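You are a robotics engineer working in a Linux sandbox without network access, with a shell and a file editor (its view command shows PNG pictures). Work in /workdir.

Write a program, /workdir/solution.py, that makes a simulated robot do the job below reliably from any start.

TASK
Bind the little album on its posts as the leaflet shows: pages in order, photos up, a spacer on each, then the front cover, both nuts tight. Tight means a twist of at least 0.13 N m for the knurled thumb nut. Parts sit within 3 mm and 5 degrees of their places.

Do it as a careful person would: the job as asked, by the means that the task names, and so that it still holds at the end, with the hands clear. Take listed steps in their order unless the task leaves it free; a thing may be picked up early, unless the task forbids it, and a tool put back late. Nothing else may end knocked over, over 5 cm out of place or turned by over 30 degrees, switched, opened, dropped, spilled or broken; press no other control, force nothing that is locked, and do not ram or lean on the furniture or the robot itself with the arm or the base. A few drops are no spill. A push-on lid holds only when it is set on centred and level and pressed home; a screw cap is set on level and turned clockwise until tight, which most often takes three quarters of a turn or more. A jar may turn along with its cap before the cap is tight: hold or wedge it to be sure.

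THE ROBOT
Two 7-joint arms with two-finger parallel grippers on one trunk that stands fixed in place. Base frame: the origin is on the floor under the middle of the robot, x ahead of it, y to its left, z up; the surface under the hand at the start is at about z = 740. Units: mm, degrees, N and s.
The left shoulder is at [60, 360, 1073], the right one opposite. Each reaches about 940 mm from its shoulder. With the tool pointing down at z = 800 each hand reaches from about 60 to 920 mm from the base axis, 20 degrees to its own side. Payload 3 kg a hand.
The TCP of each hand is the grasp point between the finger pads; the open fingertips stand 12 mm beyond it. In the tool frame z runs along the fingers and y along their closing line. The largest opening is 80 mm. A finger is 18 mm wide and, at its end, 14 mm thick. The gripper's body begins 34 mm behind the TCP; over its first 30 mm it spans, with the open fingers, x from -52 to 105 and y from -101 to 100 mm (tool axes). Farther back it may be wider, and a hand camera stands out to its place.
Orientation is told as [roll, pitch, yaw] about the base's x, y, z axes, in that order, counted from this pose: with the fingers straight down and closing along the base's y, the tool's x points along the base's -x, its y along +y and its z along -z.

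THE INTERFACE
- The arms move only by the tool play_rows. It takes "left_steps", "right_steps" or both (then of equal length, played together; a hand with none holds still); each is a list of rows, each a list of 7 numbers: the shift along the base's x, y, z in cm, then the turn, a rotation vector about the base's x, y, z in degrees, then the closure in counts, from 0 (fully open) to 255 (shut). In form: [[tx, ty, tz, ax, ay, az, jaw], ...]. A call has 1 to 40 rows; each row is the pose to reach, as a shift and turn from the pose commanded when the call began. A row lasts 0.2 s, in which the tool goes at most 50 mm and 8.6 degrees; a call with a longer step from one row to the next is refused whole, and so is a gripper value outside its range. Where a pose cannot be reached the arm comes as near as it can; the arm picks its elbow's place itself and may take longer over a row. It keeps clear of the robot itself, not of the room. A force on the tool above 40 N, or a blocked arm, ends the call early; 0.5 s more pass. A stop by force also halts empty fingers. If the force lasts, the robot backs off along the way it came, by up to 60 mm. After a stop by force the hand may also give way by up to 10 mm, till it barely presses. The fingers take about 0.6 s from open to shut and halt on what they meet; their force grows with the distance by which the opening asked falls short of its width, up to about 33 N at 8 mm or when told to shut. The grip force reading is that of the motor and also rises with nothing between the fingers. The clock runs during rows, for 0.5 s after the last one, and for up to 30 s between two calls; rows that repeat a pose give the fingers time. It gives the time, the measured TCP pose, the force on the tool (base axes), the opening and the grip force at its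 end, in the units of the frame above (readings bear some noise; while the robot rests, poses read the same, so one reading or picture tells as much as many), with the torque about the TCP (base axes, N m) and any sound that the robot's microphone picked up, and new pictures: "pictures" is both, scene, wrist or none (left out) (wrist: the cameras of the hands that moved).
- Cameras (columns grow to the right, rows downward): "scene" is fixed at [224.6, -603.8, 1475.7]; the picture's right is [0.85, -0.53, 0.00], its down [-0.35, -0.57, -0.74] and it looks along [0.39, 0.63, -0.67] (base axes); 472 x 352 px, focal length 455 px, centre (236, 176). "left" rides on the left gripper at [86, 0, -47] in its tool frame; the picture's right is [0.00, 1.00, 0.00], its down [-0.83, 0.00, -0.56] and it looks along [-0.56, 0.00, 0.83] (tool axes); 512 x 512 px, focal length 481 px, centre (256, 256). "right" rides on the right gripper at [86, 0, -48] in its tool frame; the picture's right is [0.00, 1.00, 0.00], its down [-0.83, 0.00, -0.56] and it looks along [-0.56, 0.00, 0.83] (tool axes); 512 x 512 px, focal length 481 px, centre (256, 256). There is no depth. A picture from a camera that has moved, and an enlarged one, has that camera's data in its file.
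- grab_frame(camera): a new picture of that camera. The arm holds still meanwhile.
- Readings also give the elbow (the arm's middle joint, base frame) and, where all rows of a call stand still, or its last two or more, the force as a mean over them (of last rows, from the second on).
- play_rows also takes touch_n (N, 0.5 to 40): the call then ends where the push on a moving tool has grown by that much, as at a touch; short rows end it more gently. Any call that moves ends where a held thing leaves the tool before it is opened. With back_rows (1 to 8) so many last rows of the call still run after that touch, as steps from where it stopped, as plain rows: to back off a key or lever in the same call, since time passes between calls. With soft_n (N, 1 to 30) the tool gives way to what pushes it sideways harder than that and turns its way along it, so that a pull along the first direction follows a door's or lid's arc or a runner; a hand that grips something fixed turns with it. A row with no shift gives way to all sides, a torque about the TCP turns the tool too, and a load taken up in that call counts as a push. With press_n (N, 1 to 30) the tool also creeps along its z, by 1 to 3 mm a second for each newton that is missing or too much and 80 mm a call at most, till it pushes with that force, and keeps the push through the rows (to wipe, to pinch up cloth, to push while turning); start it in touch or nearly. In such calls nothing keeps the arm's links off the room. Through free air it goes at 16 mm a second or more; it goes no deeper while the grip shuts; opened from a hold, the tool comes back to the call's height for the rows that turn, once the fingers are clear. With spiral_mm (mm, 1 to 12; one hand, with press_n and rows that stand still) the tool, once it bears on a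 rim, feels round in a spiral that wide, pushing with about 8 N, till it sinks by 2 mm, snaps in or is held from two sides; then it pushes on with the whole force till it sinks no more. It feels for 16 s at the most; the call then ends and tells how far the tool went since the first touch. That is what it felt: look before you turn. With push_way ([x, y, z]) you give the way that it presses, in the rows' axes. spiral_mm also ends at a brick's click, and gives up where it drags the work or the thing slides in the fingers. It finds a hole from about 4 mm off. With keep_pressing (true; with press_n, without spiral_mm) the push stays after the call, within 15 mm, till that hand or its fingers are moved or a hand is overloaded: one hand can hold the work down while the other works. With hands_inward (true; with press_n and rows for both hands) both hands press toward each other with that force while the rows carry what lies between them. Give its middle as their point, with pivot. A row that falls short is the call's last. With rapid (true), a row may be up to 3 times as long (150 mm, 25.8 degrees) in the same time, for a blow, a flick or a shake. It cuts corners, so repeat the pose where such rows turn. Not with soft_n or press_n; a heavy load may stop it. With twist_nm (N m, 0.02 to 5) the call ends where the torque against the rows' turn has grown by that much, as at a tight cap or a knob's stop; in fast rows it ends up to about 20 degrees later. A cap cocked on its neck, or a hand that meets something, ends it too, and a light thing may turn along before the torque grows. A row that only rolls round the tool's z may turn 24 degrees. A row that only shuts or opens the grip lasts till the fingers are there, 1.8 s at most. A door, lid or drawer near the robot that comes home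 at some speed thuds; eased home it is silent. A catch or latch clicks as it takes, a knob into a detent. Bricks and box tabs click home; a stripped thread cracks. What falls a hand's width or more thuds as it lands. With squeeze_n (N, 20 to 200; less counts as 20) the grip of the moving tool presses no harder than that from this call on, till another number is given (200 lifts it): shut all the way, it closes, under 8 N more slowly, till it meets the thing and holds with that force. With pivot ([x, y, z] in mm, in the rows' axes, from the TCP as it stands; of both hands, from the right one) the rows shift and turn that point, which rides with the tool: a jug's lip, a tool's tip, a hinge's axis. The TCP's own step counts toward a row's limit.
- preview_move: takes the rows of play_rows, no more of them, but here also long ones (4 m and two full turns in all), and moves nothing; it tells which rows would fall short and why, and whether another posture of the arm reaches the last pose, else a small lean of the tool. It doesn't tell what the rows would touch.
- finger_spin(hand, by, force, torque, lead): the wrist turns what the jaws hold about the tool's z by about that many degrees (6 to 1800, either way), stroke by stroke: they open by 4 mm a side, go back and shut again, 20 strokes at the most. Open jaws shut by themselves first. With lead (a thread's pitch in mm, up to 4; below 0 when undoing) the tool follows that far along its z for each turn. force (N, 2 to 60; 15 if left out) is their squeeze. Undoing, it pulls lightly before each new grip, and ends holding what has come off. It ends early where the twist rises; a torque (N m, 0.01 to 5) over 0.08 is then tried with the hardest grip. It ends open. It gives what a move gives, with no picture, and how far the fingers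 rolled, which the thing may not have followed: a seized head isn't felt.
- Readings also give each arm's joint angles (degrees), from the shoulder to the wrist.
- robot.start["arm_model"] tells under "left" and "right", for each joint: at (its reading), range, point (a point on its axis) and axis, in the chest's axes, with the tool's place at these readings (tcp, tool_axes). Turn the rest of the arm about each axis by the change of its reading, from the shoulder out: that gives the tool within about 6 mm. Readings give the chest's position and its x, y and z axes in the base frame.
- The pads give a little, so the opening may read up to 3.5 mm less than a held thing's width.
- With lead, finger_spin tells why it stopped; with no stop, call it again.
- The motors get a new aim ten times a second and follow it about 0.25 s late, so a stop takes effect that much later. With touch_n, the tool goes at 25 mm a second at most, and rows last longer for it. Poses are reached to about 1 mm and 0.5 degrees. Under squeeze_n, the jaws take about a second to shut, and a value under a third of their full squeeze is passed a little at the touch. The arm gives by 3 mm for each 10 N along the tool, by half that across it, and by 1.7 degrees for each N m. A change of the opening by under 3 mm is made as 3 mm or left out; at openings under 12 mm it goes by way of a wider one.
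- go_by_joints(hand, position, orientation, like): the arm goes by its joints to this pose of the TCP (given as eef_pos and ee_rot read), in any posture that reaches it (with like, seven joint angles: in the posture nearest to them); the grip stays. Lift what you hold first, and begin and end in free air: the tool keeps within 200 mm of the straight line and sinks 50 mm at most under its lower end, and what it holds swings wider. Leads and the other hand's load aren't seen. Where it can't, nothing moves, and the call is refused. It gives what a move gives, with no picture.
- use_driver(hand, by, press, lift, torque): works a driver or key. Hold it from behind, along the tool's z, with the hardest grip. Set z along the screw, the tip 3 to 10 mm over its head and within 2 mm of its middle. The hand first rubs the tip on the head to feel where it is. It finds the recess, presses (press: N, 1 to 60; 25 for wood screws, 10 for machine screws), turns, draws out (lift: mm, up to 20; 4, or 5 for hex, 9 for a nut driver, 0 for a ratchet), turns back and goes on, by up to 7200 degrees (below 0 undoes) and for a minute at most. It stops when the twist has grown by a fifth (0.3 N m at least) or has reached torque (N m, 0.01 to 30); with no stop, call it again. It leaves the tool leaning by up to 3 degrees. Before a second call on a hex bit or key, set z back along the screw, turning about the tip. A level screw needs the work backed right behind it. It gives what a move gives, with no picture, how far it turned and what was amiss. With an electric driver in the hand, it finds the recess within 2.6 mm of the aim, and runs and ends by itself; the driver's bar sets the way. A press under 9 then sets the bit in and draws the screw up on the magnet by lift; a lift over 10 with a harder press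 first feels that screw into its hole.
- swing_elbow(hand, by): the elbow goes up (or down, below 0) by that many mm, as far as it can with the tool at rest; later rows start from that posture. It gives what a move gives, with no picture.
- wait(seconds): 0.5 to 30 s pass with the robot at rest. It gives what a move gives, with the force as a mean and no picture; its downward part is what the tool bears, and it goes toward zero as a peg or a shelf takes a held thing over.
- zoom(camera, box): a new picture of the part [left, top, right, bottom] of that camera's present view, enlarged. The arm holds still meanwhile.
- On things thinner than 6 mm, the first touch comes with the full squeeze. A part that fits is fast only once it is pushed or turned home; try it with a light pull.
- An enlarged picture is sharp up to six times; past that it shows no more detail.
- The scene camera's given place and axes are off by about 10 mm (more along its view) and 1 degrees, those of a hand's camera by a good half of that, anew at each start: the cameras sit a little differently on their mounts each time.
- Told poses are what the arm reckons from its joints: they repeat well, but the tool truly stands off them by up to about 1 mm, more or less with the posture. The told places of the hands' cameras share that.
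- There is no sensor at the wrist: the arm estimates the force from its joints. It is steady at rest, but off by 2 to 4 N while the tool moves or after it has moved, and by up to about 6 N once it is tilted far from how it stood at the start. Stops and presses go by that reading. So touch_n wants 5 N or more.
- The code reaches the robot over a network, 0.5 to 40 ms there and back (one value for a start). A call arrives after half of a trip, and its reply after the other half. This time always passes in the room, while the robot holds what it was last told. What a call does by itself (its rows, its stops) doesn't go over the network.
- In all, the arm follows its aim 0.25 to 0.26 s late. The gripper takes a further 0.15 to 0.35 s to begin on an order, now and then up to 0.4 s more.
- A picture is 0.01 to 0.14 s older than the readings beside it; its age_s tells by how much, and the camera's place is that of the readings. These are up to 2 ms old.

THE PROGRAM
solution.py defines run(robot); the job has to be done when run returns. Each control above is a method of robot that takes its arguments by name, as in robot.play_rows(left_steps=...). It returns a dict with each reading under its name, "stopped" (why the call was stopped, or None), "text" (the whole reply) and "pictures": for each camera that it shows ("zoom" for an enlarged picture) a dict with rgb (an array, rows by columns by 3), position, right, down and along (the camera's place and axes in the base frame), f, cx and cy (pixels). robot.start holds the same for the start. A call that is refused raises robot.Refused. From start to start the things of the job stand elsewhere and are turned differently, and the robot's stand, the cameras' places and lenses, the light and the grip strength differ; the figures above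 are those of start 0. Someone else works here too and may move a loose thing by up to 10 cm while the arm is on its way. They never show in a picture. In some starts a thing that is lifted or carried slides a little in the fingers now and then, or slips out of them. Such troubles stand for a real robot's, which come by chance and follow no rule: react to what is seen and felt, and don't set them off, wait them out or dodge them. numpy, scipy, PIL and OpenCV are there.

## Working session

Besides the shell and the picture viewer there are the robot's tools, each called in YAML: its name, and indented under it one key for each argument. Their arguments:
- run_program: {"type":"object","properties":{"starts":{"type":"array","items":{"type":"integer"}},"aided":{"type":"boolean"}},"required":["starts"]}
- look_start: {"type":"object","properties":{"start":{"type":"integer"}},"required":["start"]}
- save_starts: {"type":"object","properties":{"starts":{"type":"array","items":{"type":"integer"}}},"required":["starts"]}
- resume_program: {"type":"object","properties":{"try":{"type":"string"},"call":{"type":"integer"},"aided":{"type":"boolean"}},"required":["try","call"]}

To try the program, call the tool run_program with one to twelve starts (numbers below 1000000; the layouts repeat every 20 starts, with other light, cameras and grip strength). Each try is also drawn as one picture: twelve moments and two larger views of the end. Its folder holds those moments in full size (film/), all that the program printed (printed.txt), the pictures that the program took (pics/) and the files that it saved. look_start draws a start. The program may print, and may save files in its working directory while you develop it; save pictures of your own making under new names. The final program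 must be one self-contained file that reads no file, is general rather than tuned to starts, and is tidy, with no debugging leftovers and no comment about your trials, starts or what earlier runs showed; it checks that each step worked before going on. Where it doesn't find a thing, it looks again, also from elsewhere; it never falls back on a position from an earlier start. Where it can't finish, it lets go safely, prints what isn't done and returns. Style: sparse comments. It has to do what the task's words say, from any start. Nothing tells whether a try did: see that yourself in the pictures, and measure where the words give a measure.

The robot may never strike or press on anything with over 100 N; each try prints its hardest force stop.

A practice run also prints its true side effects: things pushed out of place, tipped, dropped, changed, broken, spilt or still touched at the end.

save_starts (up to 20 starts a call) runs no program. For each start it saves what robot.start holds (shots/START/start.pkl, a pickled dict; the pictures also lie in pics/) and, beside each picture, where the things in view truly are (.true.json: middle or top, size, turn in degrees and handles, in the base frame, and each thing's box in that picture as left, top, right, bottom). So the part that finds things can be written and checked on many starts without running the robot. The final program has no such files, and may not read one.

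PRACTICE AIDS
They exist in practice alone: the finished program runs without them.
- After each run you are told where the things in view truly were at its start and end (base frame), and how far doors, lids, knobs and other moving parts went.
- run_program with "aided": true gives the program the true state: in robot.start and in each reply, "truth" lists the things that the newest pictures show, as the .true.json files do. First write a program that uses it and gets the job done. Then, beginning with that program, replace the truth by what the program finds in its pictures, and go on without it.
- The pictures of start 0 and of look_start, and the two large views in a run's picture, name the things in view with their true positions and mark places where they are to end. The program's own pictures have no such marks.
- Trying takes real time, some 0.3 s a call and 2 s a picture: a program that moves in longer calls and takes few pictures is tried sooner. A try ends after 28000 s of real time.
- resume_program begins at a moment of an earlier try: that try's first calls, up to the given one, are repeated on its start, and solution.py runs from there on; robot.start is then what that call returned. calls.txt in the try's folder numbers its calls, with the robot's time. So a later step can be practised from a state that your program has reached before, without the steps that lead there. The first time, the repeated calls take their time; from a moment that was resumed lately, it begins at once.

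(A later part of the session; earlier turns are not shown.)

View /tmp/m.png

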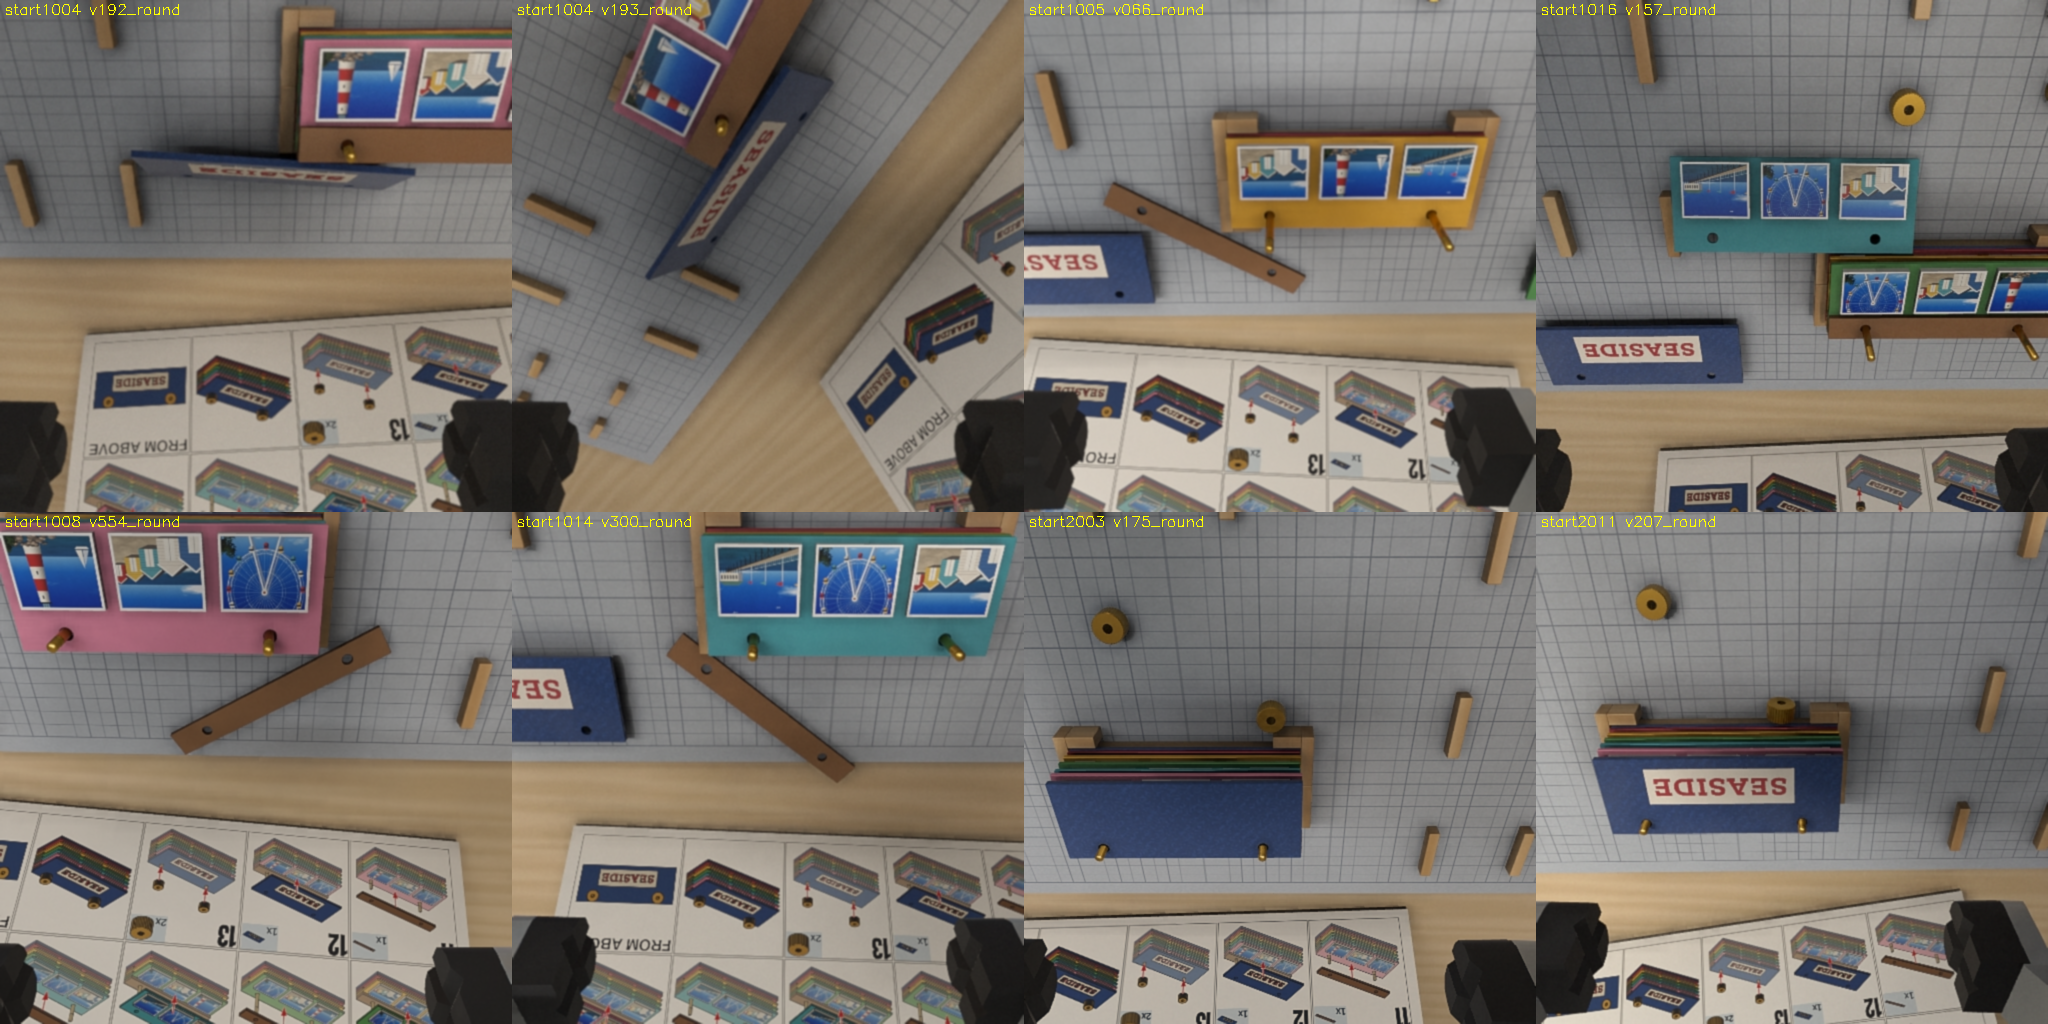

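```bash
cd /workdir; wc -l dev/*.py solution.py; cat dev/build.sh; cat dev/stress.py; cat dev/debug.py
```

```text
    30 dev/base.py
    38 dev/colstat.py
    37 dev/debug.py
    14 dev/ed.py
    19 dev/held_test.py
     9 dev/lg.py
    15 dev/load.py
    12 dev/mont.py
    14 dev/offline.py
    23 dev/ortho.py
   542 dev/p1_vision.py
   173 dev/p2_arm.py
  1084 dev/p3_job.py
   521 dev/p3_old.py
   953 dev/p3_v4.py
    38 dev/plan_test.py
    26 dev/search_test.py
    26 dev/shove_test.py
    17 dev/show.py
    48 dev/stress.py
    11 dev/t1.py
    42 dev/t2.py
    14 dev/t3.py
    19 dev/t4.py
    40 dev/t5.py
    14 dev/t6.py
    11 dev/t7.py
    16 dev/t8.py
     3 dev/t9.py
    72 dev/x1.py
  1884 solution.py
  5765 total
#!/bin/bash
cd /workdir
cat dev/p1_vision.py dev/debug.py dev/p2_arm.py dev/p3_job.py $1 > solution.py && python3 -m py_compile solution.py


import os as _os
_start = _os.getcwd()
_rng = None
_carry, _thread, _set_nut, _tighten = Job.carry, Job.thread, Job.set_nut, Job.tighten
_done = []
def _dropping(f):
    def g(self, arm, part, *a):
        key = len(self.stack)
        most = 1 if STRESS[0] == 1 else {'nut': 3, 'cover': 2}.get(part.kind, 0)
        self._drop = STRESS[0] and _done.count(key) < most and _rng.uniform() < 2
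        _done.append(key)
        return f(self, arm, part, *a)
    return g
def _carry2(self, arm, part, T):
    if not self.__dict__.get('_drop'):
        return _carry(self, arm, part, T)
    self._drop = False
    play = arm.play
    def cut(path, **o):
        k = int(_rng.uniform(0.15, 1.0) * (len(path) - 3))
        log('DROP', part.kind, k, len(path), path[k][:3, 3])
        play(path[:k]); arm.jaw = arm.counts(width_of(part.kind) + 8)
        play([path[k - 1]] + path[k:k + 2]); arm.jaw = arm.counts(0)
        return 'dropped for practice'
    arm.play = cut
    try:
        _carry(self, arm, part, T)
    finally:
        del arm.play
def _tighten2(self, nut, post):
    if not STRESS[0]:
        return _tighten(self, nut, post)
    self.twists[post] = 1
    self.let_go(self.active, 'nut')
Job.carry, Job.thread, Job.set_nut, Job.tighten = _carry2, _dropping(_thread), _dropping(_set_nut), _tighten2
STRESS = [0]
_run = run
def run(robot):
    global _rng
    seed = int(abs(robot.start['left_eef_pos'][0] * 10 + robot.start['pictures']['scene']['rgb'].sum()))
    _rng = np.random.default_rng(seed)
    import re
    m = re.search(r'start(\d+)', _start)
    STRESS[0] = int(m.group(1)) // 1000 if m else 1 + (seed % 3 == 0)
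    log('cwd', _start, STRESS)
    _run(robot)


import pickle as _pickle
np.set_printoptions(precision=2, suppress=True, linewidth=260, legacy='1.25')
_n = [0]
def log(*a):
    with open('log.txt', 'a') as f:
        print(*[round(float(x), 2) if isinstance(x, (float, np.floating)) else x for x in a], file=f)
def dump(name, view, **extra):
    _n[0] += 1
    d = dict(view.__dict__); d['img'] = np.clip(view.img, 0, 400).astype(np.float16)
    _pickle.dump((d, extra), open(f'v{_n[0]:03d}_{name}.pkl', 'wb'))
    with open('log.txt', 'a') as f:
        f.write(f'[{_n[0]}]')
def truth(job):
    r = job.robot.grab_frame(camera=job.active.hand)
    name = job.target and {'cover': 'front cover'}.get(job.target.kind.split()[0], job.target.kind.split()[0])
    qs = [q for q in r.get('truth', []) if name and name in q['name']]
    for q in sorted(qs, key=lambda q: np.linalg.norm(np.array(q['centre']) - job.target.T[:3, 3]))[:1]:
        log('   true', q['name'], q.get('centre'), q.get('yaw'), q.get('tilt'))
def postmortem(job):
    arm = job.active
    log('  at', arm.tool[:3, 3], arm.width, arm.reply['t'], str(arm.reply['stopped'])[:200])
    t = job.robot.wait(seconds=1)['t']
    r = job.robot.grab_frame(camera=arm.hand)
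    dump('fail', arm.view_of(r['pictures'][arm.hand]))
    name = job.target and {'cover': 'front cover'}.get(job.target.kind.split()[0], job.target.kind.split()[0])
    for q in r.get('truth', []):
        if name and name in q['name']:
            log('   truth', q['name'], q.get('centre'), q.get('yaw'), q.get('tilt'))
    d = {k: v for k, v in job.__dict__.items() if k not in ('robot', 'arms', 'active', 'parts', 'rests', 'target')}
    d['_parts'] = [p.__dict__ for p in job.parts]; d['_rests'] = [p.__dict__ for p in job.rests]
    d['_target'] = job.parts.index(job.target) if job.target in job.parts else None
    d['_active'] = job.arms.index(arm)
    d['_arms'] = [{k: v for k, v in a.__dict__.items() if k not in ('robot', 'reply')} for a in job.arms]
    _pickle.dump(d, open(f'state_{t:.1f}.pkl', 'wb'))
    log(f'   state_{t:.1f}')
```

```bash
cd /workdir; cat dev/p1_vision.py
```

```text
import contextlib
import functools
import itertools

import numpy as np
import cv2
from scipy.ndimage import uniform_filter1d
from scipy.spatial import cKDTree
from scipy.spatial.transform import Rotation

# Part frame: origin under the middle, x along the length, y toward the holes, z up. Sizes in mm.
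LENGTH, HOLE_X, HOLE_R = 148.0, 50.0, 3.3
POST_R, POST_TOP = 2.5, 52.0
NUT_R, NUT_H, BORE_R = 9.0, 11.0, 2.8
PHOTO = 4.0
PAGES = ('red', 'yellow', 'green', 'teal', 'pink')
# log(R/G), log(B/G) after balancing on the grey board
TINT = {'red': (0.88, 0.02), 'yellow': (0.27, -1.02), 'green': (-0.49, -0.54), 'teal': (-0.63, 0.01),
        'pink': (0.44, 0.12), 'spacer': (0.31, -0.39), 'cover': (-0.24, 0.38), 'back': (-0.24, 0.38),
        'nut': (0.25, -0.95)}
UNDERSIDE = {kind: kind + ' underside' for kind in PAGES + ('cover',)}
COARSE, FINE = (7, 4, 2.5, 1.6, 1.0, 0.7), (1.8, 1.2, 0.8, 0.6)
DOWN = np.diag([-1.0, 1.0, -1.0])
UP = np.array([0.0, 0.0, 1.0])


def length_of(kind):
    return 2 * NUT_R if kind == 'nut' else LENGTH


def width_of(kind):
    return {'spacer': 18.0, 'nut': 2 * NUT_R}.get(kind, 58.0)


def thickness_of(kind):
    return {'spacer': 4.0, 'nut': NUT_H, 'cover': 3.5, 'back': 3.5}.get(kind.split()[0], 3.0)


def hole_y(kind):
    return 0.0 if kind in ('spacer', 'nut') else 20.0


def pose(p=(0, 0, 0), R=None):
    T = np.eye(4)
    T[:3, 3] = p
    if R is not None:
        T[:3, :3] = R
    return T


def turn(axis, degrees):
    axis = np.asarray(axis, float)
    return Rotation.from_rotvec(axis / np.linalg.norm(axis) * degrees, degrees=True).as_matrix()


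def twist(v):
    return pose(v[:3], Rotation.from_rotvec(v[3:], degrees=True).as_matrix())


def untwist(T):
    return np.r_[T[:3, 3], Rotation.from_matrix(T[:3, :3]).as_rotvec(degrees=True)]


def inv(T):
    return pose(-T[:3, :3].T @ T[:3, 3], T[:3, :3].T)


def apply(T, P):
    return np.asarray(P, float) @ T[:3, :3].T + T[:3, 3]


def unit(v):
    v = np.asarray(v, float)
    return v / (np.linalg.norm(v, axis=-1, keepdims=True) + 1e-12)


def heading(T):
    return np.degrees(np.arctan2(T[1, 0], T[0, 0]))


def tilt(T):
    return np.degrees(np.arccos(min(1.0, abs(T[2, 2]))))


def wrap(degrees):
    return (degrees + 180.0) % 360.0 - 180.0


def chroma(rgb):
    c = np.log(np.maximum(rgb, 0) + 4.0)
    return np.stack([c[..., 0] - c[..., 1], c[..., 2] - c[..., 1]], -1)


def likeness(rgb, kind):
    c, kind = chroma(rgb), kind.split()[0]
    t = np.array(TINT[kind]) * 0.95
    size = np.linalg.norm(t)
    along = c @ t / size
    across = np.abs(c[..., 0] * t[1] - c[..., 1] * t[0]) / size
    strong = np.clip((along / size - 0.3) / 0.35, 0, 1)
    if kind not in ('red', 'yellow', 'nut'):
        strong = strong * np.clip(((3.2 if kind in ('cover', 'back') else 2.2) - along / size) / 0.5, 0, 1)
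    return (strong * np.exp(-(across / (0.04 + 0.26 * np.abs(along))) ** 4)).astype(np.float32)


def board_grey(rgb, guess=None):
    """The board's colour in a picture: the bluest of the big dull patches, or the one nearest a guess."""
    px = cv2.resize(rgb, (96, 96), interpolation=cv2.INTER_AREA).reshape(-1, 3)
    px = px[(px.min(1) > 35) & (px.max(1) < 254)]
    if len(px) < 200:
        return np.zeros(2) if guess is None else guess
    c = chroma(px)
    count, edges, _ = np.histogram2d(c[:, 0], c[:, 1], bins=90, range=[[-0.45, 0.45]] * 2)
    count = cv2.GaussianBlur(count, (0, 0), 1.5)
    peaks = (edges[:-1] + 0.005)[np.argwhere((count == cv2.dilate(count, np.ones((5, 5)))) & (count > 0))]
    share = np.array([(np.linalg.norm(c - p, axis=1) < 0.04).mean() for p in peaks])
    if guess is None:
        ok = (share > 0.06) & (peaks[:, 1] < 0.25) & (peaks[:, 0] > -0.2)
        rank = peaks[:, 1] - peaks[:, 0] + 0.2 * share
    else:
        off = np.linalg.norm(peaks - guess, axis=1)
        ok = (share > 0.02) & (off < 0.13)
        rank = 0.15 * share - off
    if not ok.any():
        return np.zeros(2) if guess is None else guess
    best = peaks[ok][np.argmax(rank[ok])]
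    return c[np.linalg.norm(c - best, axis=1) < 0.04].mean(0)


class View:
    """One picture with its camera. `fix` corrects the told camera pose."""

    def __init__(self, pic, fix=None, grey=None, fingers=None):
        u, _, vt = np.linalg.svd(np.column_stack([pic['right'], pic['down'], pic['along']]))
        self.told = pose(pic['position'], u @ vt)
        self.f, self.c = float(pic['f']), np.array([pic['cx'], pic['cy']], float) - 0.5
        rgb = pic['rgb'].astype(np.float32)
        self.grey = board_grey(rgb, grey)
        gain = np.exp([-self.grey[0], 0.0, -self.grey[1]]).astype(np.float32)
        self.img = cv2.GaussianBlur(rgb * gain, (0, 0), 0.7)
        self.size = np.array(rgb.shape[1::-1])
        self.free = np.ones(rgb.shape[:2], np.uint8)
        self.set_fix(np.eye(4) if fix is None else fix)
        for corners in fingers or ():
            self.cover_up(corners)

    def set_fix(self, fix):
        self.T = self.told @ fix
        self.eye = self.T[:3, 3]

    def cover_up(self, corners):
        uv = np.clip(self.px(corners), -5000, 5000).astype(np.int32)
        cv2.fillConvexPoly(self.free, cv2.convexHull(uv), 0)

    def depth(self, P):
        return (np.asarray(P) - self.eye) @ self.T[:3, 2]

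    def px(self, P):
        Q = (np.asarray(P, float) - self.eye) @ self.T[:3, :3]
        return Q[..., :2] / np.maximum(Q[..., 2:], 1.0) * self.f + self.c

    def hit(self, uv, z):
        d = (np.asarray(uv, float) - self.c) / self.f
        d = np.concatenate([d, np.ones(d.shape[:-1] + (1,))], -1) @ self.T[:3, :3].T
        return self.eye + d * ((z - self.eye[2]) / np.minimum(d[..., 2:], -0.2))

    def at(self, uv):
        m = np.clip(uv, -10, 4000).astype(np.float32).reshape(-1, uv.shape[-2], 2)
        return cv2.remap(self.img, m, None, cv2.INTER_LINEAR, borderMode=cv2.BORDER_REPLICATE).reshape(
            uv.shape[:-1] + (3,))

    def shows(self, uv, P=None):
        """Which pixels are in the picture, and either clear of the fingers or those of points P before them."""
        inside = np.all((uv >= 2) & (uv <= self.size - 3), -1)
        ij = np.clip(np.round(uv), 0, self.size - 1).astype(int)
        before = False if P is None else (P - self.tool[:3, 3]) @ self.tool[:3, 0] > 13
        return inside & ((self.free[ij[..., 1], ij[..., 0]] > 0) | before)

    def plan(self, centre, half, z, step):
        """The picture laid flat on the plane at height z: points, colours and where they are seen."""
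        g = np.arange(-round(half / step), round(half / step) + 1) * step
        P = np.stack(np.meshgrid(centre[0] + g, centre[1] + g, [z], indexing='ij'), -1)[:, :, 0]
        uv = self.px(P)
        return P, self.at(uv), self.shows(uv) & (self.depth(P) > 20)


def stencil(kind, x, y):
    """Masks in the part frame: bare face, pictured face, and the ring around the part."""
    if kind == 'nut':
        r = np.hypot(x, y)
        return r < NUT_R - 1, np.zeros(x.shape, bool), (r > NUT_R + 7) & (r < NUT_R + 13)
    out = np.maximum(np.abs(x) - LENGTH / 2, np.abs(y) - width_of(kind) / 2)
    ring = (out > 3) & (out < 12)
    if kind in PAGES:
        marked = (np.abs(x) < 66) & (y > -24) & (y < 5)
        bare = (out < -1) & ((y > 10) | (np.abs(x) > 69))
    elif kind == 'cover':
        marked = (np.abs(x) < 42) & (y > -19) & (y < 3)
        bare = (out < -1) & ((np.abs(x) > 47) | (y > 8) | (y < -23))
    else:
        marked = np.zeros(x.shape, bool)
        bare = out < -1
    return bare, marked, ring


def spot_parts(view, kind, centre, half, z, most, step, least=0.3):
    """Rough poses of flat parts of one kind around a centre, best first, as (score, pose)."""
    size = length_of(kind) / 2 + 18
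    P, rgb, seen = view.plan(centre, half + size, z + thickness_of(kind) / 2, step)
    seen = seen.astype(np.float32)
    like = likeness(rgb, kind) * seen
    if like.sum() * step ** 2 < 120:
        return []
    c = chroma(rgb)
    if kind in PAGES:
        mark = np.clip((c[..., 1] - c[..., 0] - 0.2) / 0.3, 0, 1).astype(np.float32) * seen * (1 - like)
    else:
        mark = seen - like
    n = int(size / step)
    gx, gy = np.meshgrid(*[np.arange(-n, n + 1) * step] * 2, indexing='ij')
    best = np.full(seen.shape, -1.0, np.float32)
    best_angle = np.zeros(seen.shape, np.float32)

    def mean(img, mask):
        k = mask.astype(np.float32) / mask.sum()
        share = cv2.filter2D(seen, -1, k, borderType=cv2.BORDER_CONSTANT)
        return cv2.filter2D(img, -1, k, borderType=cv2.BORDER_CONSTANT) / np.maximum(share, 0.55)

    for angle in np.arange(0, {'spacer': 180, 'back': 180, 'nut': 1}.get(kind, 360), 5.0):
        ca, sa = np.cos(np.radians(angle)), np.sin(np.radians(angle))
        bare, marked, ring = stencil(kind, gx * ca + gy * sa, gy * ca - gx * sa)
        score = mean(like, bare)
        if marked.any():
            score = score * (0.45 + 0.55 * np.minimum(mean(mark, marked) / 0.6, 1))
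        score = score - 1.3 * mean(like, ring)
        better = score > best
        best[better], best_angle[better] = score[better], angle
    best[np.abs(P[..., :2] - np.asarray(centre)[:2]).max(-1) > half] = -1
    found = []
    while len(found) < most and best.max() > least:
        i = np.unravel_index(np.argmax(best), best.shape)
        T = pose([P[i][0], P[i][1], z], turn(UP, best_angle[i]))
        found.append((float(best[i]), T))
        local = apply(inv(T), P)
        best[(np.abs(local[..., 0]) < size + 4) & (np.abs(local[..., 1]) < width_of(kind))] = -1
    return found


@functools.cache
def outline(kind):
    """Points on a part's top edges and the way out of the material there; which are on holes, which on photos."""
    a, b, top = LENGTH / 2, width_of(kind) / 2, thickness_of(kind)
    rows = []
    for s in (-1, 1):
        rows += [(x, s * b, top, 0, s, 0) for x in np.arange(-a + 1, a - 0.9, 2.0)]
        rows += [(s * a, y, top, s, 0, 0) for y in np.arange(-b + 2, b - 1, 2.0)]
        for t in np.arange(24) * np.pi / 12 if kind != 'back' else ():
            rows.append((s * HOLE_X + HOLE_R * np.cos(t), hole_y(kind) + HOLE_R * np.sin(t), top, -np.cos(t), -np.sin(t), 1))
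        for middle in (-48, 0, 48) if kind in PAGES else ():
            rows += [(middle + x, -9.5 + s * 16.5, top + PHOTO, 0, s, 2) for x in np.arange(-18, 19, 4.0)]
    rows = np.array(rows)
    return rows[:, :3], rows[:, 3:] * [1, 1, 0], rows[:, 5] == 1, rows[:, 5] == 2


def nut_outline(eye):
    """The same for the silhouette of a nut, seen from `eye` in its own frame."""
    t = np.arange(48) * np.pi / 24
    N = np.c_[np.cos(t), np.sin(t), 0 * t]
    far = ((eye - NUT_R * N) * N).sum(1) < 0
    above = eye[2] > NUT_H / 2
    P = np.r_[(NUT_R - 0.2) * N + np.where(far == above, NUT_H - 0.2, 0.2)[:, None] * UP,
              BORE_R * N[::2] + above * NUT_H * UP]
    N = np.r_[N, -N[::2]]
    along = np.cross(N, UP)
    away = np.hypot(*eye[:2])
    for s in (-1, 1) if away > 3 * NUT_R else ():
        n = turn(UP, s * np.degrees(np.arccos(NUT_R / away))) @ unit(eye * [1, 1, 0])
        P = np.r_[P, (NUT_R - 0.1) * n + np.arange(1, NUT_H)[:, None] * UP]
        N, along = (np.r_[a, np.tile(b, (len(P) - len(a), 1))] for a, b in ((N, n), (along, UP)))
    return P, N, along


class Edges:
    """Measured edge points: model points P, pixels uv, normals n in the picture and weights w."""

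    def __init__(self, view, P, uv, n, w, tried, found):
        self.view, self.found = view, found[tried]
        self.P, self.uv, self.n, self.w = (a[tried & found] for a in (P, uv, n, w))
        self.lengthwise = np.zeros(len(self.found), bool)

    def misfit(self, T):
        return ((self.view.px(apply(T, self.P)) - self.uv) * self.n).sum(1)


def profiles(view, T, P, N, along, reach):
    """Colours along the picture normals of model edge points, within `reach` mm to both sides."""
    W = apply(T, P)
    uv = view.px(W)
    t = unit(view.px(W + 0.1 * along @ T[:3, :3].T) - uv)
    n = np.c_[t[:, 1], -t[:, 0]]
    out = ((view.px(W + 0.1 * N @ T[:3, :3].T) - uv) * n).sum(1) * 10
    n *= np.where(out < 0, -1, 1)[:, None]
    rise = ((view.px(W + 0.1 * T[:3, 2]) - uv) * n).sum(1) * 10
    half = np.maximum(np.hypot(out * reach, rise * 0.7 * min(reach, 2)), 3.0)
    ok = view.shows(uv - 3 * n, W) & view.shows(uv + 3 * n, W) & (view.depth(W) > 20)
    steps = int(np.ceil(2 * half[ok].max())) + 4 if ok.any() else 5
    s = np.arange(-steps, steps + 1) * 0.5
    line = uv[:, None] + n[:, None] * s[None, :, None]
    colours = sum(view.at(line + k * t[:, None]) for k in (-1.0, 0.0, 1.0)) / 3
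    return uv, n, s, colours, (np.abs(s)[None] <= half[:, None]) & view.shows(line, W[:, None]), ok


def peak(g, i):
    rows = np.arange(len(g))
    i = np.clip(i, 1, g.shape[1] - 2)
    a, b, c = g[rows, i - 1], g[rows, i], g[rows, i + 1]
    return i + np.clip(0.5 * (a - c) / np.minimum(a - 2 * b + c, -1e-6), -1, 1)


def slope(colours):
    d = np.zeros_like(colours)
    d[:, 2:-2] = colours[:, 4:] - colours[:, :-4]
    return d


def colour_end(like, within, k):
    total = np.pad(np.cumsum(like, 1), ((0, 0), (k, k)), mode='edge')
    g = (2 * total[:, k:-k] - total[:, :-2 * k] - total[:, 2 * k:]) / k * within
    return np.roll(g, 1, 1) / 2 + g / 2


def nut_edges(view, T, reach):
    P, N, along = nut_outline(apply(inv(T), view.eye))
    uv, n, s, colours, within, ok = profiles(view, T, P, N, along, reach)
    if reach > 2:
        ok &= np.hypot(P[:, 0], P[:, 1]) > 2 * BORE_R
    brass = colours @ np.float32([0.6, 0.4, -1.0])
    g = colour_end(brass, within, 4) * (np.roll(likeness(colours, 'nut'), 5, 1) > 0.2)
    uv = uv + n * (s[0] + 0.5 * peak(g, g.argmax(1)))[:, None]
    return Edges(view, P, uv, n, np.ones(len(P)), ok, g.max(1) > 5)


def part_edges(view, kind, T, reach):
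    """Far off, the part's edge is where its colour ends; near, a clear step at or before that place."""
    if kind == 'nut':
        return nut_edges(view, T, reach)
    P, N, hole, photo = outline(kind)
    eye = apply(inv(T), view.eye)
    # the colour of pages and spacers goes on down their sides; that of the covers doesn't
    facing = (((eye - P) * N).sum(1) > 0) & ~hole & (kind.split()[0] not in ('cover', 'back'))
    P = np.where((facing & ~photo)[:, None], P * [1, 1, 0] + 0.3 * UP, P)
    uv, n, s, colours, within, ok = profiles(view, T, P, N, np.cross(N, UP), reach)
    zoom = view.f / np.maximum(view.depth(apply(T, P)), 20)
    ok &= ~photo | (~facing & (zoom > 3))
    if kind in PAGES:
        bare = 3 - PHOTO * (eye[1] + 26) / max(eye[2] - 7, 1)
        ok &= (P[:, 1] > -28.9) | (np.abs(P[:, 0]) > 70) | (bare * zoom > 6) | (zoom <= 3)
    like = likeness(colours, kind)
    if reach > 2:
        like[photo] = 1 - like[photo]
        g = colour_end(like, within, 9)
        i = g.argmax(1)
        ok &= ~hole & ~(photo & (N[:, 1] < 0))
        good = g.max(1) > 0.35
    else:
        light = colours[photo].min(2)
        like[photo] = light > 0.7 * light.max(1, keepdims=True)
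        g = np.linalg.norm(slope(colours), axis=2)
        g[photo] *= slope(light) < 0
        top = (g >= np.roll(g, 1, 1)) & (g > np.roll(g, -1, 1)) & within & (np.roll(like, 5, 1) > 0.25)
        top[facing] &= (np.roll(like, -4, 1) < 0.8 * np.roll(like, 5, 1))[facing]
        strong = top & (g > np.maximum(0.4 * (g * top).max(1, keepdims=True), 7.0))
        i = np.where(facing, (g * strong).argmax(1), strong.argmax(1))
        good = strong.any(1)
    uv = uv + n * (s[0] + 0.5 * peak(g, i))[:, None]
    edges = Edges(view, P, uv, n, np.where(facing, 0.4, 1.0), ok, good)
    edges.lengthwise = np.abs(N[ok, 0]) > 0.45
    return edges


def solve(residuals, prior, sigma, scale, rounds=6):
    """Robust Gauss-Newton from zero. residuals(x) gives pixels and weights; x is drawn toward prior."""
    x = np.zeros(len(sigma))
    for _ in range(rounds):
        r, w = residuals(x)
        J = np.column_stack([(residuals(x + 1e-3 * e)[0] - r) * 1e3 for e in np.eye(len(x))])
        w = w / (1 + (r / scale) ** 2) ** 2 / 2.0 ** 2
        H = J.T @ (J * w[:, None]) + np.diag(1 / sigma ** 2)
        x = x - np.linalg.solve(H, J.T @ (w * r) + (x - prior) / sigma ** 2)
    return x, np.sqrt(np.diag(np.linalg.inv(H)))


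def stack_up(edges, T):
    return np.concatenate([e.misfit(T) for e in edges]), np.concatenate([e.w for e in edges])


def refine(measure, T0, sigma, reaches, least=30):
    """Fits a pose to the edges that measure(T, reach) finds. Gives the pose and the share of edges that fit."""
    T, sigma = T0, np.array(sigma, float)
    for reach in reaches:
        edges = measure(T, reach)
        zoom = np.mean([e.view.f / max(e.view.depth(T[:3, 3]), 50) for e in edges])
        if sum(len(e.P) for e in edges) >= 8:
            T = T @ twist(solve(lambda v: stack_up(edges, T @ twist(v)), untwist(inv(T) @ T0), sigma,
                                max(1.2, 0.7 * reach * zoom))[0])
    fits = np.concatenate([e.found for e in edges])
    fits[fits.copy()] = np.abs(stack_up(edges, T)[0]) < max(1.0, 0.3 * zoom)
    lengthwise = np.concatenate([e.lengthwise for e in edges])
    share = fits.sum() / max(least, len(fits))
    return T, min(share, 0.25 + fits[lengthwise].mean()) if lengthwise.any() else share


@functools.cache
def probes(kind):
    """Points on and around a part's top face, in groups, and what its colour counts in each group."""
    a, b = length_of(kind) / 2, width_of(kind) / 2
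    x, y = np.random.default_rng(0).uniform(-1, 1, (2, 20000)) * [[a + 13], [b + 13]]
    bare, marked, ring = stencil(kind, x, y)
    ends = (np.abs(x) > a - 10) & (np.abs(y) < b)
    groups = [(bare, 0.7), (bare & ends, 0.3), (ring, -0.7), (ring & ends, -0.3), (marked, -0.4)]
    picks = [(np.flatnonzero(mask)[:int(110 * abs(weight))], weight) for mask, weight in groups if mask.any()]
    i = np.concatenate([i for i, _ in picks])
    member = np.repeat(np.eye(len(picks)), [len(i) for i, _ in picks], 0)
    z = NUT_H / 2 if kind == 'nut' else thickness_of(kind)
    return np.c_[x[i], y[i], np.full(len(i), z)], member, np.array([weight for _, weight in picks])


def hunt(views, kind, T, spread, count=1500, most=8):
    """Likely poses of a part within a spread (mm and degrees) of a guess, by its colour alone, as (score, pose)."""
    P, member, weights = probes(kind)
    corners = np.array([(x, y, 0) for x in (-1, 1) for y in (-1, 1)]) * [length_of(kind) / 2, width_of(kind) / 2, 0]
    likes = [cv2.GaussianBlur(likeness(view.img, kind), (0, 0), 2) for view in views]
    rng, spread = np.random.default_rng(0), np.array(spread, float)

    def axes(v):
        return (Rotation.from_rotvec(v[:, 3:] * [0, 0, 1], degrees=True) *
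                Rotation.from_rotvec(v[:, 3:] * [1, 1, 0], degrees=True)).as_matrix()

    def placed(v, points):
        return apply(T, points @ axes(v).transpose(0, 2, 1) + v[:, None, :3])

    def rate(v):
        X, score = placed(v, P), 0
        for view, like in zip(views, likes):
            uv = view.px(X)
            seen = view.shows(uv, X)
            ij = np.clip(uv, 0, view.size - 1).astype(int)
            doubt = 0.12 * member.sum(0)
            score += (((like[ij[..., 1], ij[..., 0]] * seen) @ member + 0.3 * doubt) / (seen @ member + doubt)) @ weights
        return score / len(views)

    def leaders(v, score, n, apart):
        C, left, kept = placed(v, corners), score.copy(), []
        while len(kept) < n and left.max() > -9:
            kept.append(left.argmax())
            left[np.linalg.norm(C - C[kept[-1]], axis=2).max(1) < apart] = -9
        return kept

    v = rng.uniform(-1, 1, (count, 6)) * spread
    for step in (10, 6, 4, 2, 0):
        score = np.concatenate([rate(v[i:i + 1000]) for i in range(0, len(v), 1000)])
        kept = leaders(v, score, 40 if step else most, max(step, 6))
        v, score = v[kept], score[kept]
        if step:
            v = np.r_[v, np.clip(np.repeat(v, 25, 0) + rng.normal(size=(25 * len(v), 6)) * np.minimum(0.7 * step, spread), -spread, spread)]
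    return [(s, T @ pose(x[:3], R)) for s, x, R in zip(score, v, axes(v))]


def fit_part(views, kind, T, sigma, reaches=COARSE, spread=None):
    """Fits a part's pose from a guess. While the fit is poor, it also starts from likely poses within a spread."""
    def fit(start, steps):
        return refine(lambda X, reach: [part_edges(view, kind, X, reach) for view in views], start, sigma, steps,
                      15 if kind == 'nut' else 30)

    best = fit(T, reaches)
    for _, start in hunt(views, kind, T, spread) if spread and best[1] < 0.7 else ():
        other = fit(start, COARSE[1:])
        if other[1] > best[1] + 0.05:
            best = other
        if best[1] > 0.7:
            break
    return best


def fit_held(view, kind, H):
    """Fits a part in the fingers. It is taken to have slid along its length only where the picture clearly says so."""
    T = view.tool @ H
    if kind == 'nut':
        sigma, reaches, spread = np.array([0.6, 0.6, 2, 3, 3, 0.1]), (4, 2.5, 1.5, 1.0), (8, 8, 6, 0, 0, 0)
    else:
        roll = np.degrees(np.arcsin(abs(H[2, 1])))
        sigma, reaches, spread = np.array([0.5, 1, 3, 0.7 + 0.2 * roll, 4, 0.3]), (1.8,) + FINE, (35, 0.5, 9, 1 + roll, 25, 0.5)
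    still = fit_part([view], kind, T, sigma, reaches)
    slid = fit_part([view], kind, T, sigma + [5, 0, 0, 0, 0, 0], reaches, spread)
    return slid if slid[1] > still[1] + 0.1 else still


def post_edges(view, T, low, reach):
    """The middle lines of both posts above height `low` of the album."""
    P = np.array([(x, hole_y('back'), z) for x in (-HOLE_X, HOLE_X) for z in np.arange(low + 1.5, POST_TOP - 2, 0.7)])
    side = unit(np.cross(UP, P - apply(inv(T), view.eye)))
    uv, n, s, colours, within, ok = profiles(view, T, P, side, np.tile(UP, (len(P), 1)), reach + POST_R + 0.5)
    r = 2 * np.abs(((view.px(apply(T, P + POST_R * side)) - uv) * n).sum(1))
    g = np.minimum(np.linalg.norm(slope(colours), axis=2), 60) * within
    brass = likeness(colours, 'nut')
    k = np.arange(len(s))
    score = np.zeros_like(g)
    for i in np.flatnonzero(ok):
        a, b = np.interp(k - r[i], k, g[i]), np.interp(k + r[i], k, g[i])
        score[i] = (np.sqrt(a * b) + 0.15 * (a + b)) * uniform_filter1d(brass[i], 2 * int(r[i]) + 1)
    uv = uv + n * (s[0] + 0.5 * peak(score, score.argmax(1)))[:, None]
    return Edges(view, P, uv, n, np.ones(len(P)), ok, score.max(1) > 6)


def page_order(view, foot):
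    """The pages in the order of the leaflet's steps. A step shows its new page, with its photos, in full colour."""
    uv = np.stack(np.meshgrid(*[np.arange(n) for n in view.size]), -1)
    ray = np.dstack([(uv - view.c) / view.f, np.ones(uv.shape[:2])]) @ view.T[:3, :3].T
    across, high = ray[..., 1] / ray[..., 0], ray[..., 2] / ray[..., 0]
    free = (view.eye[2] + high * (foot[0] - view.eye[0]) > foot[2]) & (view.free > 0)
    c = chroma(view.img) + [-0.05, 0.1]

    def glow(tint, spread):
        along = np.maximum(c @ unit(tint), 0)
        off = np.linalg.norm(c - along[..., None] * unit(tint), axis=2) / (along + 1e-3)
        full = np.minimum(along / np.linalg.norm(tint), 1) ** 3 * np.exp(-(off / spread) ** 2)
        return cv2.GaussianBlur((full * free).astype(np.float32), (0, 0), 11)

    photos = glow((-0.7, 0.55), 0.35)
    places = {}
    for kind in PAGES:
        score = np.sqrt(glow(TINT[kind], 0.22) * photos)
        for _, _, at in places.values():
            score[np.linalg.norm(uv - at, axis=2) < 50] = 0
        i = np.unravel_index(score.argmax(), score.shape)
        log('  leaflet', kind, score.max(), score[np.linalg.norm(uv - uv[i], axis=2) > 45].max(), high[i])
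        if score.max() < max(0.004, 1.3 * score[np.linalg.norm(uv - uv[i], axis=2) > 45].max()):
            return None
        places[kind] = across[i], np.arctan(high[i]), uv[i]
    heights = np.sort([place[1] for place in places.values()])
    split = heights[np.diff(heights).argmax()]
    return sorted(PAGES, key=lambda kind: (places[kind][1] <= split, -places[kind][0]))
```

```bash
cd /workdir; cat dev/p2_arm.py
```

```text
SIDE = {'left': 1.0, 'right': -1.0}
TIPS = 12.0
# the hand camera's nominal pose in the tool frame
MOUNT = {hand: pose([85.9, 0.05, z], np.column_stack([[0, 1, 0], unit([-0.8268, 0, -0.5625]), unit([-0.5625, 0, 0.8268])]))
         for hand, z in (('left', -47.2), ('right', -47.9))}
STRETCH = 712.0
SHORT = 'out of reach'


def attitude(yaw, lean=(0, 0)):
    """Tool axes: turned by yaw about the vertical, then leaning by a level rotation vector."""
    return Rotation.from_rotvec([lean[0], lean[1], 0], degrees=True).as_matrix() @ turn(UP, yaw) @ DOWN


def yaw_and_lean(R):
    axis = np.cross(-UP, R[:, 2])
    lean = unit(axis)[:2] * np.degrees(np.arccos(np.clip(-R[2, 2], -1, 1)))
    return heading(attitude(0, lean).T @ R) * -1, lean


class Arm:
    """One arm. Poses are 4 x 4, in the frame in which its camera's place is told."""

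    def __init__(self, robot, hand):
        self.robot, self.hand, self.side = robot, hand, SIDE[hand]
        start = robot.start
        self.shoulder = np.array(start['chest position']) + np.array(start['arm_model'][hand]['point'][0])
        self.roll_range = start['arm_model'][hand]['range'][6]
        self.shift, self.skew, self.looks = np.zeros(3), np.zeros(3), 0
        self.fix, self.grey = np.eye(4), None
        self.floor, self.album = BOARD_Z, None
        self.take(start)
        self.note_camera(start['pictures'][hand])
        self.aim = self.tool
        self.jaw = self.counts(self.width)

    @staticmethod
    def counts(width):
        return float(np.clip(round(255 * (1 - width / 80)), 0, 255))

    def take(self, reply):
        self.reply = reply
        R = Rotation.from_euler('xyz', reply[self.hand + '_ee_rot'], degrees=True).as_matrix() @ DOWN
        self.reading = pose(reply[self.hand + '_eef_pos'], R)
        self.width = reply[self.hand + '_width']
        self.force = np.array(reply[self.hand + '_ft_force'])
        self.joints = np.array(reply[self.hand + '_joint angles'])

    @property
    def tool(self):
        return pose(self.reading[:3, 3] + self.shift, twist(np.r_[0, 0, 0, self.skew])[:3, :3] @ self.reading[:3, :3])

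    def note_camera(self, pic):
        T = pose(pic['position'], np.column_stack([pic['right'], pic['down'], pic['along']])) @ inv(MOUNT[self.hand])
        self.looks += 1
        k = max(0.25, 1 / self.looks)
        self.shift += k * (T[:3, 3] - self.reading[:3, 3] - self.shift)
        self.skew += k * (untwist(pose(R=T[:3, :3] @ self.reading[:3, :3].T))[3:] - self.skew)

    def view_of(self, pic):
        tool = self.tool
        w = self.width / 2
        boxes = [[(x, s * y, z) for x in (-a, a) for y in ys for z in zs] for s in (-1, 1)
                 for a, ys, zs in ((10.5, (w - 2.5, w + 16), (-12, TIPS + 1)), (13, (w + 1, w + 32), (-34, -8)))]
        view = View(pic, self.fix, self.grey, [apply(tool, b) for b in boxes])
        view.tool = view.told @ inv(MOUNT[self.hand])
        return view

    def look(self, around=None, size=None):
        """A new picture; enlarged to `size` mm around a point if one is given."""
        pic = self.robot.grab_frame(camera=self.hand)['pictures'][self.hand] if around is None else None
        if pic is None:
            T = self.tool @ MOUNT[self.hand] @ self.fix
            Q = apply(inv(T), around)
            f = self.robot.start['pictures'][self.hand]['f']
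            half = np.clip(size / 2 * f / Q[2], 43, 256)
            u, v = np.clip(Q[:2] / Q[2] * f + 256, half, 512 - half)
            box = [int(u - half), int(v - half), int(u - half) + int(2 * half), int(v - half) + int(2 * half)]
            pic = self.robot.zoom(camera=self.hand, box=box)['pictures']['zoom']
        self.note_camera(pic)
        return self.view_of(pic)

    def posture(self, T):
        """How far the wrist is from the shoulder, and the last joint's angle, for a tool pose."""
        z = T[:3, 2]
        flange = T[:3, 3] - 207 * z - self.shoulder
        wrist = flange
        for _ in range(4):
            d = np.linalg.norm(wrist)
            bend = np.arccos(np.clip((d * d + 393 ** 2 - 327 ** 2) / (2 * d * 393), -1, 1)) + 0.21
            ray = wrist / d
            forearm = ray * np.cos(bend) - unit(UP - ray * ray[2]) * np.sin(bend)
            out = unit(forearm - z * (forearm @ z) + 0.3 * unit(flange * [1, 1, 0]) * max(0, forearm @ z - 0.8) / 0.2)
            wrist = flange - 88 * unit(out - z * (out @ z))
        roll = self.side * np.degrees(np.arctan2(-np.cross(out, -T[:3, 0]) @ z, out @ -T[:3, 0]))
        middle = np.mean(self.roll_range)
        return np.linalg.norm(wrist), middle + wrap(roll - middle)

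    def reaches(self, T, spare=0.0):
        stretch, roll = self.posture(T)
        return 230 < stretch < STRETCH - spare and self.roll_range[0] + 10 < roll < self.roll_range[1] - 10

    def within_reach(self, T):
        """The same pose, leaning toward the shoulder as far as the arm needs it to."""
        axis = np.cross(T[:3, 3] - self.shoulder, UP)
        for lean in np.arange(0, 40, 0.5):
            X = pose(T[:3, 3], turn(axis, lean) @ T[:3, :3])
            if self.posture(X)[0] < STRETCH:
                break
        return X

    def yaw_of(self, T):
        """A pose's yaw, unwound the way the last joint has to turn to get there."""
        yaw = yaw_and_lean(T[:3, :3])[0]
        d = T[:3, 3] - self.shoulder
        near = np.degrees(np.arctan2(d[1], d[0])) + self.side * self.posture(T)[1]
        return near + wrap(yaw - near)

    def line(self, A, B, speed=40.0, spin=8.0):
        """Poses from A to B, drawn toward the shoulder where the straight way is out of reach."""
        ya, yb = self.yaw_of(A), self.yaw_of(B)
        la, lb = yaw_and_lean(A[:3, :3])[1], yaw_and_lean(B[:3, :3])[1]
        d = B[:3, 3] - A[:3, 3]
        n = int(np.ceil(max(np.linalg.norm(d) / speed, (abs(yb - ya) + np.linalg.norm(lb - la)) / spin, 1e-6)))
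        steps = np.ones(n) if n < 3 else np.r_[0.4, np.ones(n - 1), 0.5, 0.1]
        limit = max(STRETCH, self.posture(A)[0], self.posture(B)[0]) + 0.5
        path = []
        for k in np.cumsum(steps) / steps.sum():
            T = pose(A[:3, 3] + k * d, attitude(ya + k * (yb - ya), la + k * (lb - la)))
            path.append(moved(T, max(0, self.posture(T)[0] - limit) * unit((self.shoulder - T[:3, 3]) * [1, 1, 0])))
        return path

    def play(self, path, **options):
        """Plays poses as rows. Gives why the arm did not get to the last one, or None."""
        path = list(path)
        while path:
            rows = []
            for T in path[:40]:
                w = untwist(pose(R=T[:3, :3] @ self.aim[:3, :3].T))[3:]
                if rows and np.linalg.norm(w) > 160:
                    break
                rows.append([float(v) for v in (*(T[:3, 3] - self.aim[:3, 3]) / 10, *w, self.jaw)])
            try:
                self.take(self.robot.play_rows(**{self.hand + '_steps': rows}, **options))
            except self.robot.Refused as refusal:
                return str(refusal)
            self.aim, path = path[len(rows) - 1], path[len(rows):]
            short = 'out of reach' in self.reply['text'] and np.abs(untwist(inv(self.aim) @ self.tool)).max() > 2
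            if self.reply['stopped'] or short:
                self.aim = self.tool
                if self.reply['stopped'] or not path:
                    return self.reply['stopped'] or SHORT
                path = self.line(self.aim, path[0]) + path[1:]
        return None

    def go(self, *targets, speed=40.0, hold=1, **options):
        path = [self.aim]
        for T in targets:
            path += self.line(path[-1], T, speed)
        return self.play(path[1:] + path[-1:] * hold, **options)

    def holds(self, kind):
        return abs(self.width + 1.2 - width_of(kind)) < 3.4

    def set_jaw(self, width, rows=4, **options):
        self.jaw = self.counts(width)
        return self.play([self.aim] * rows, **options)


def moved(T, d):
    return pose(d) @ T
```

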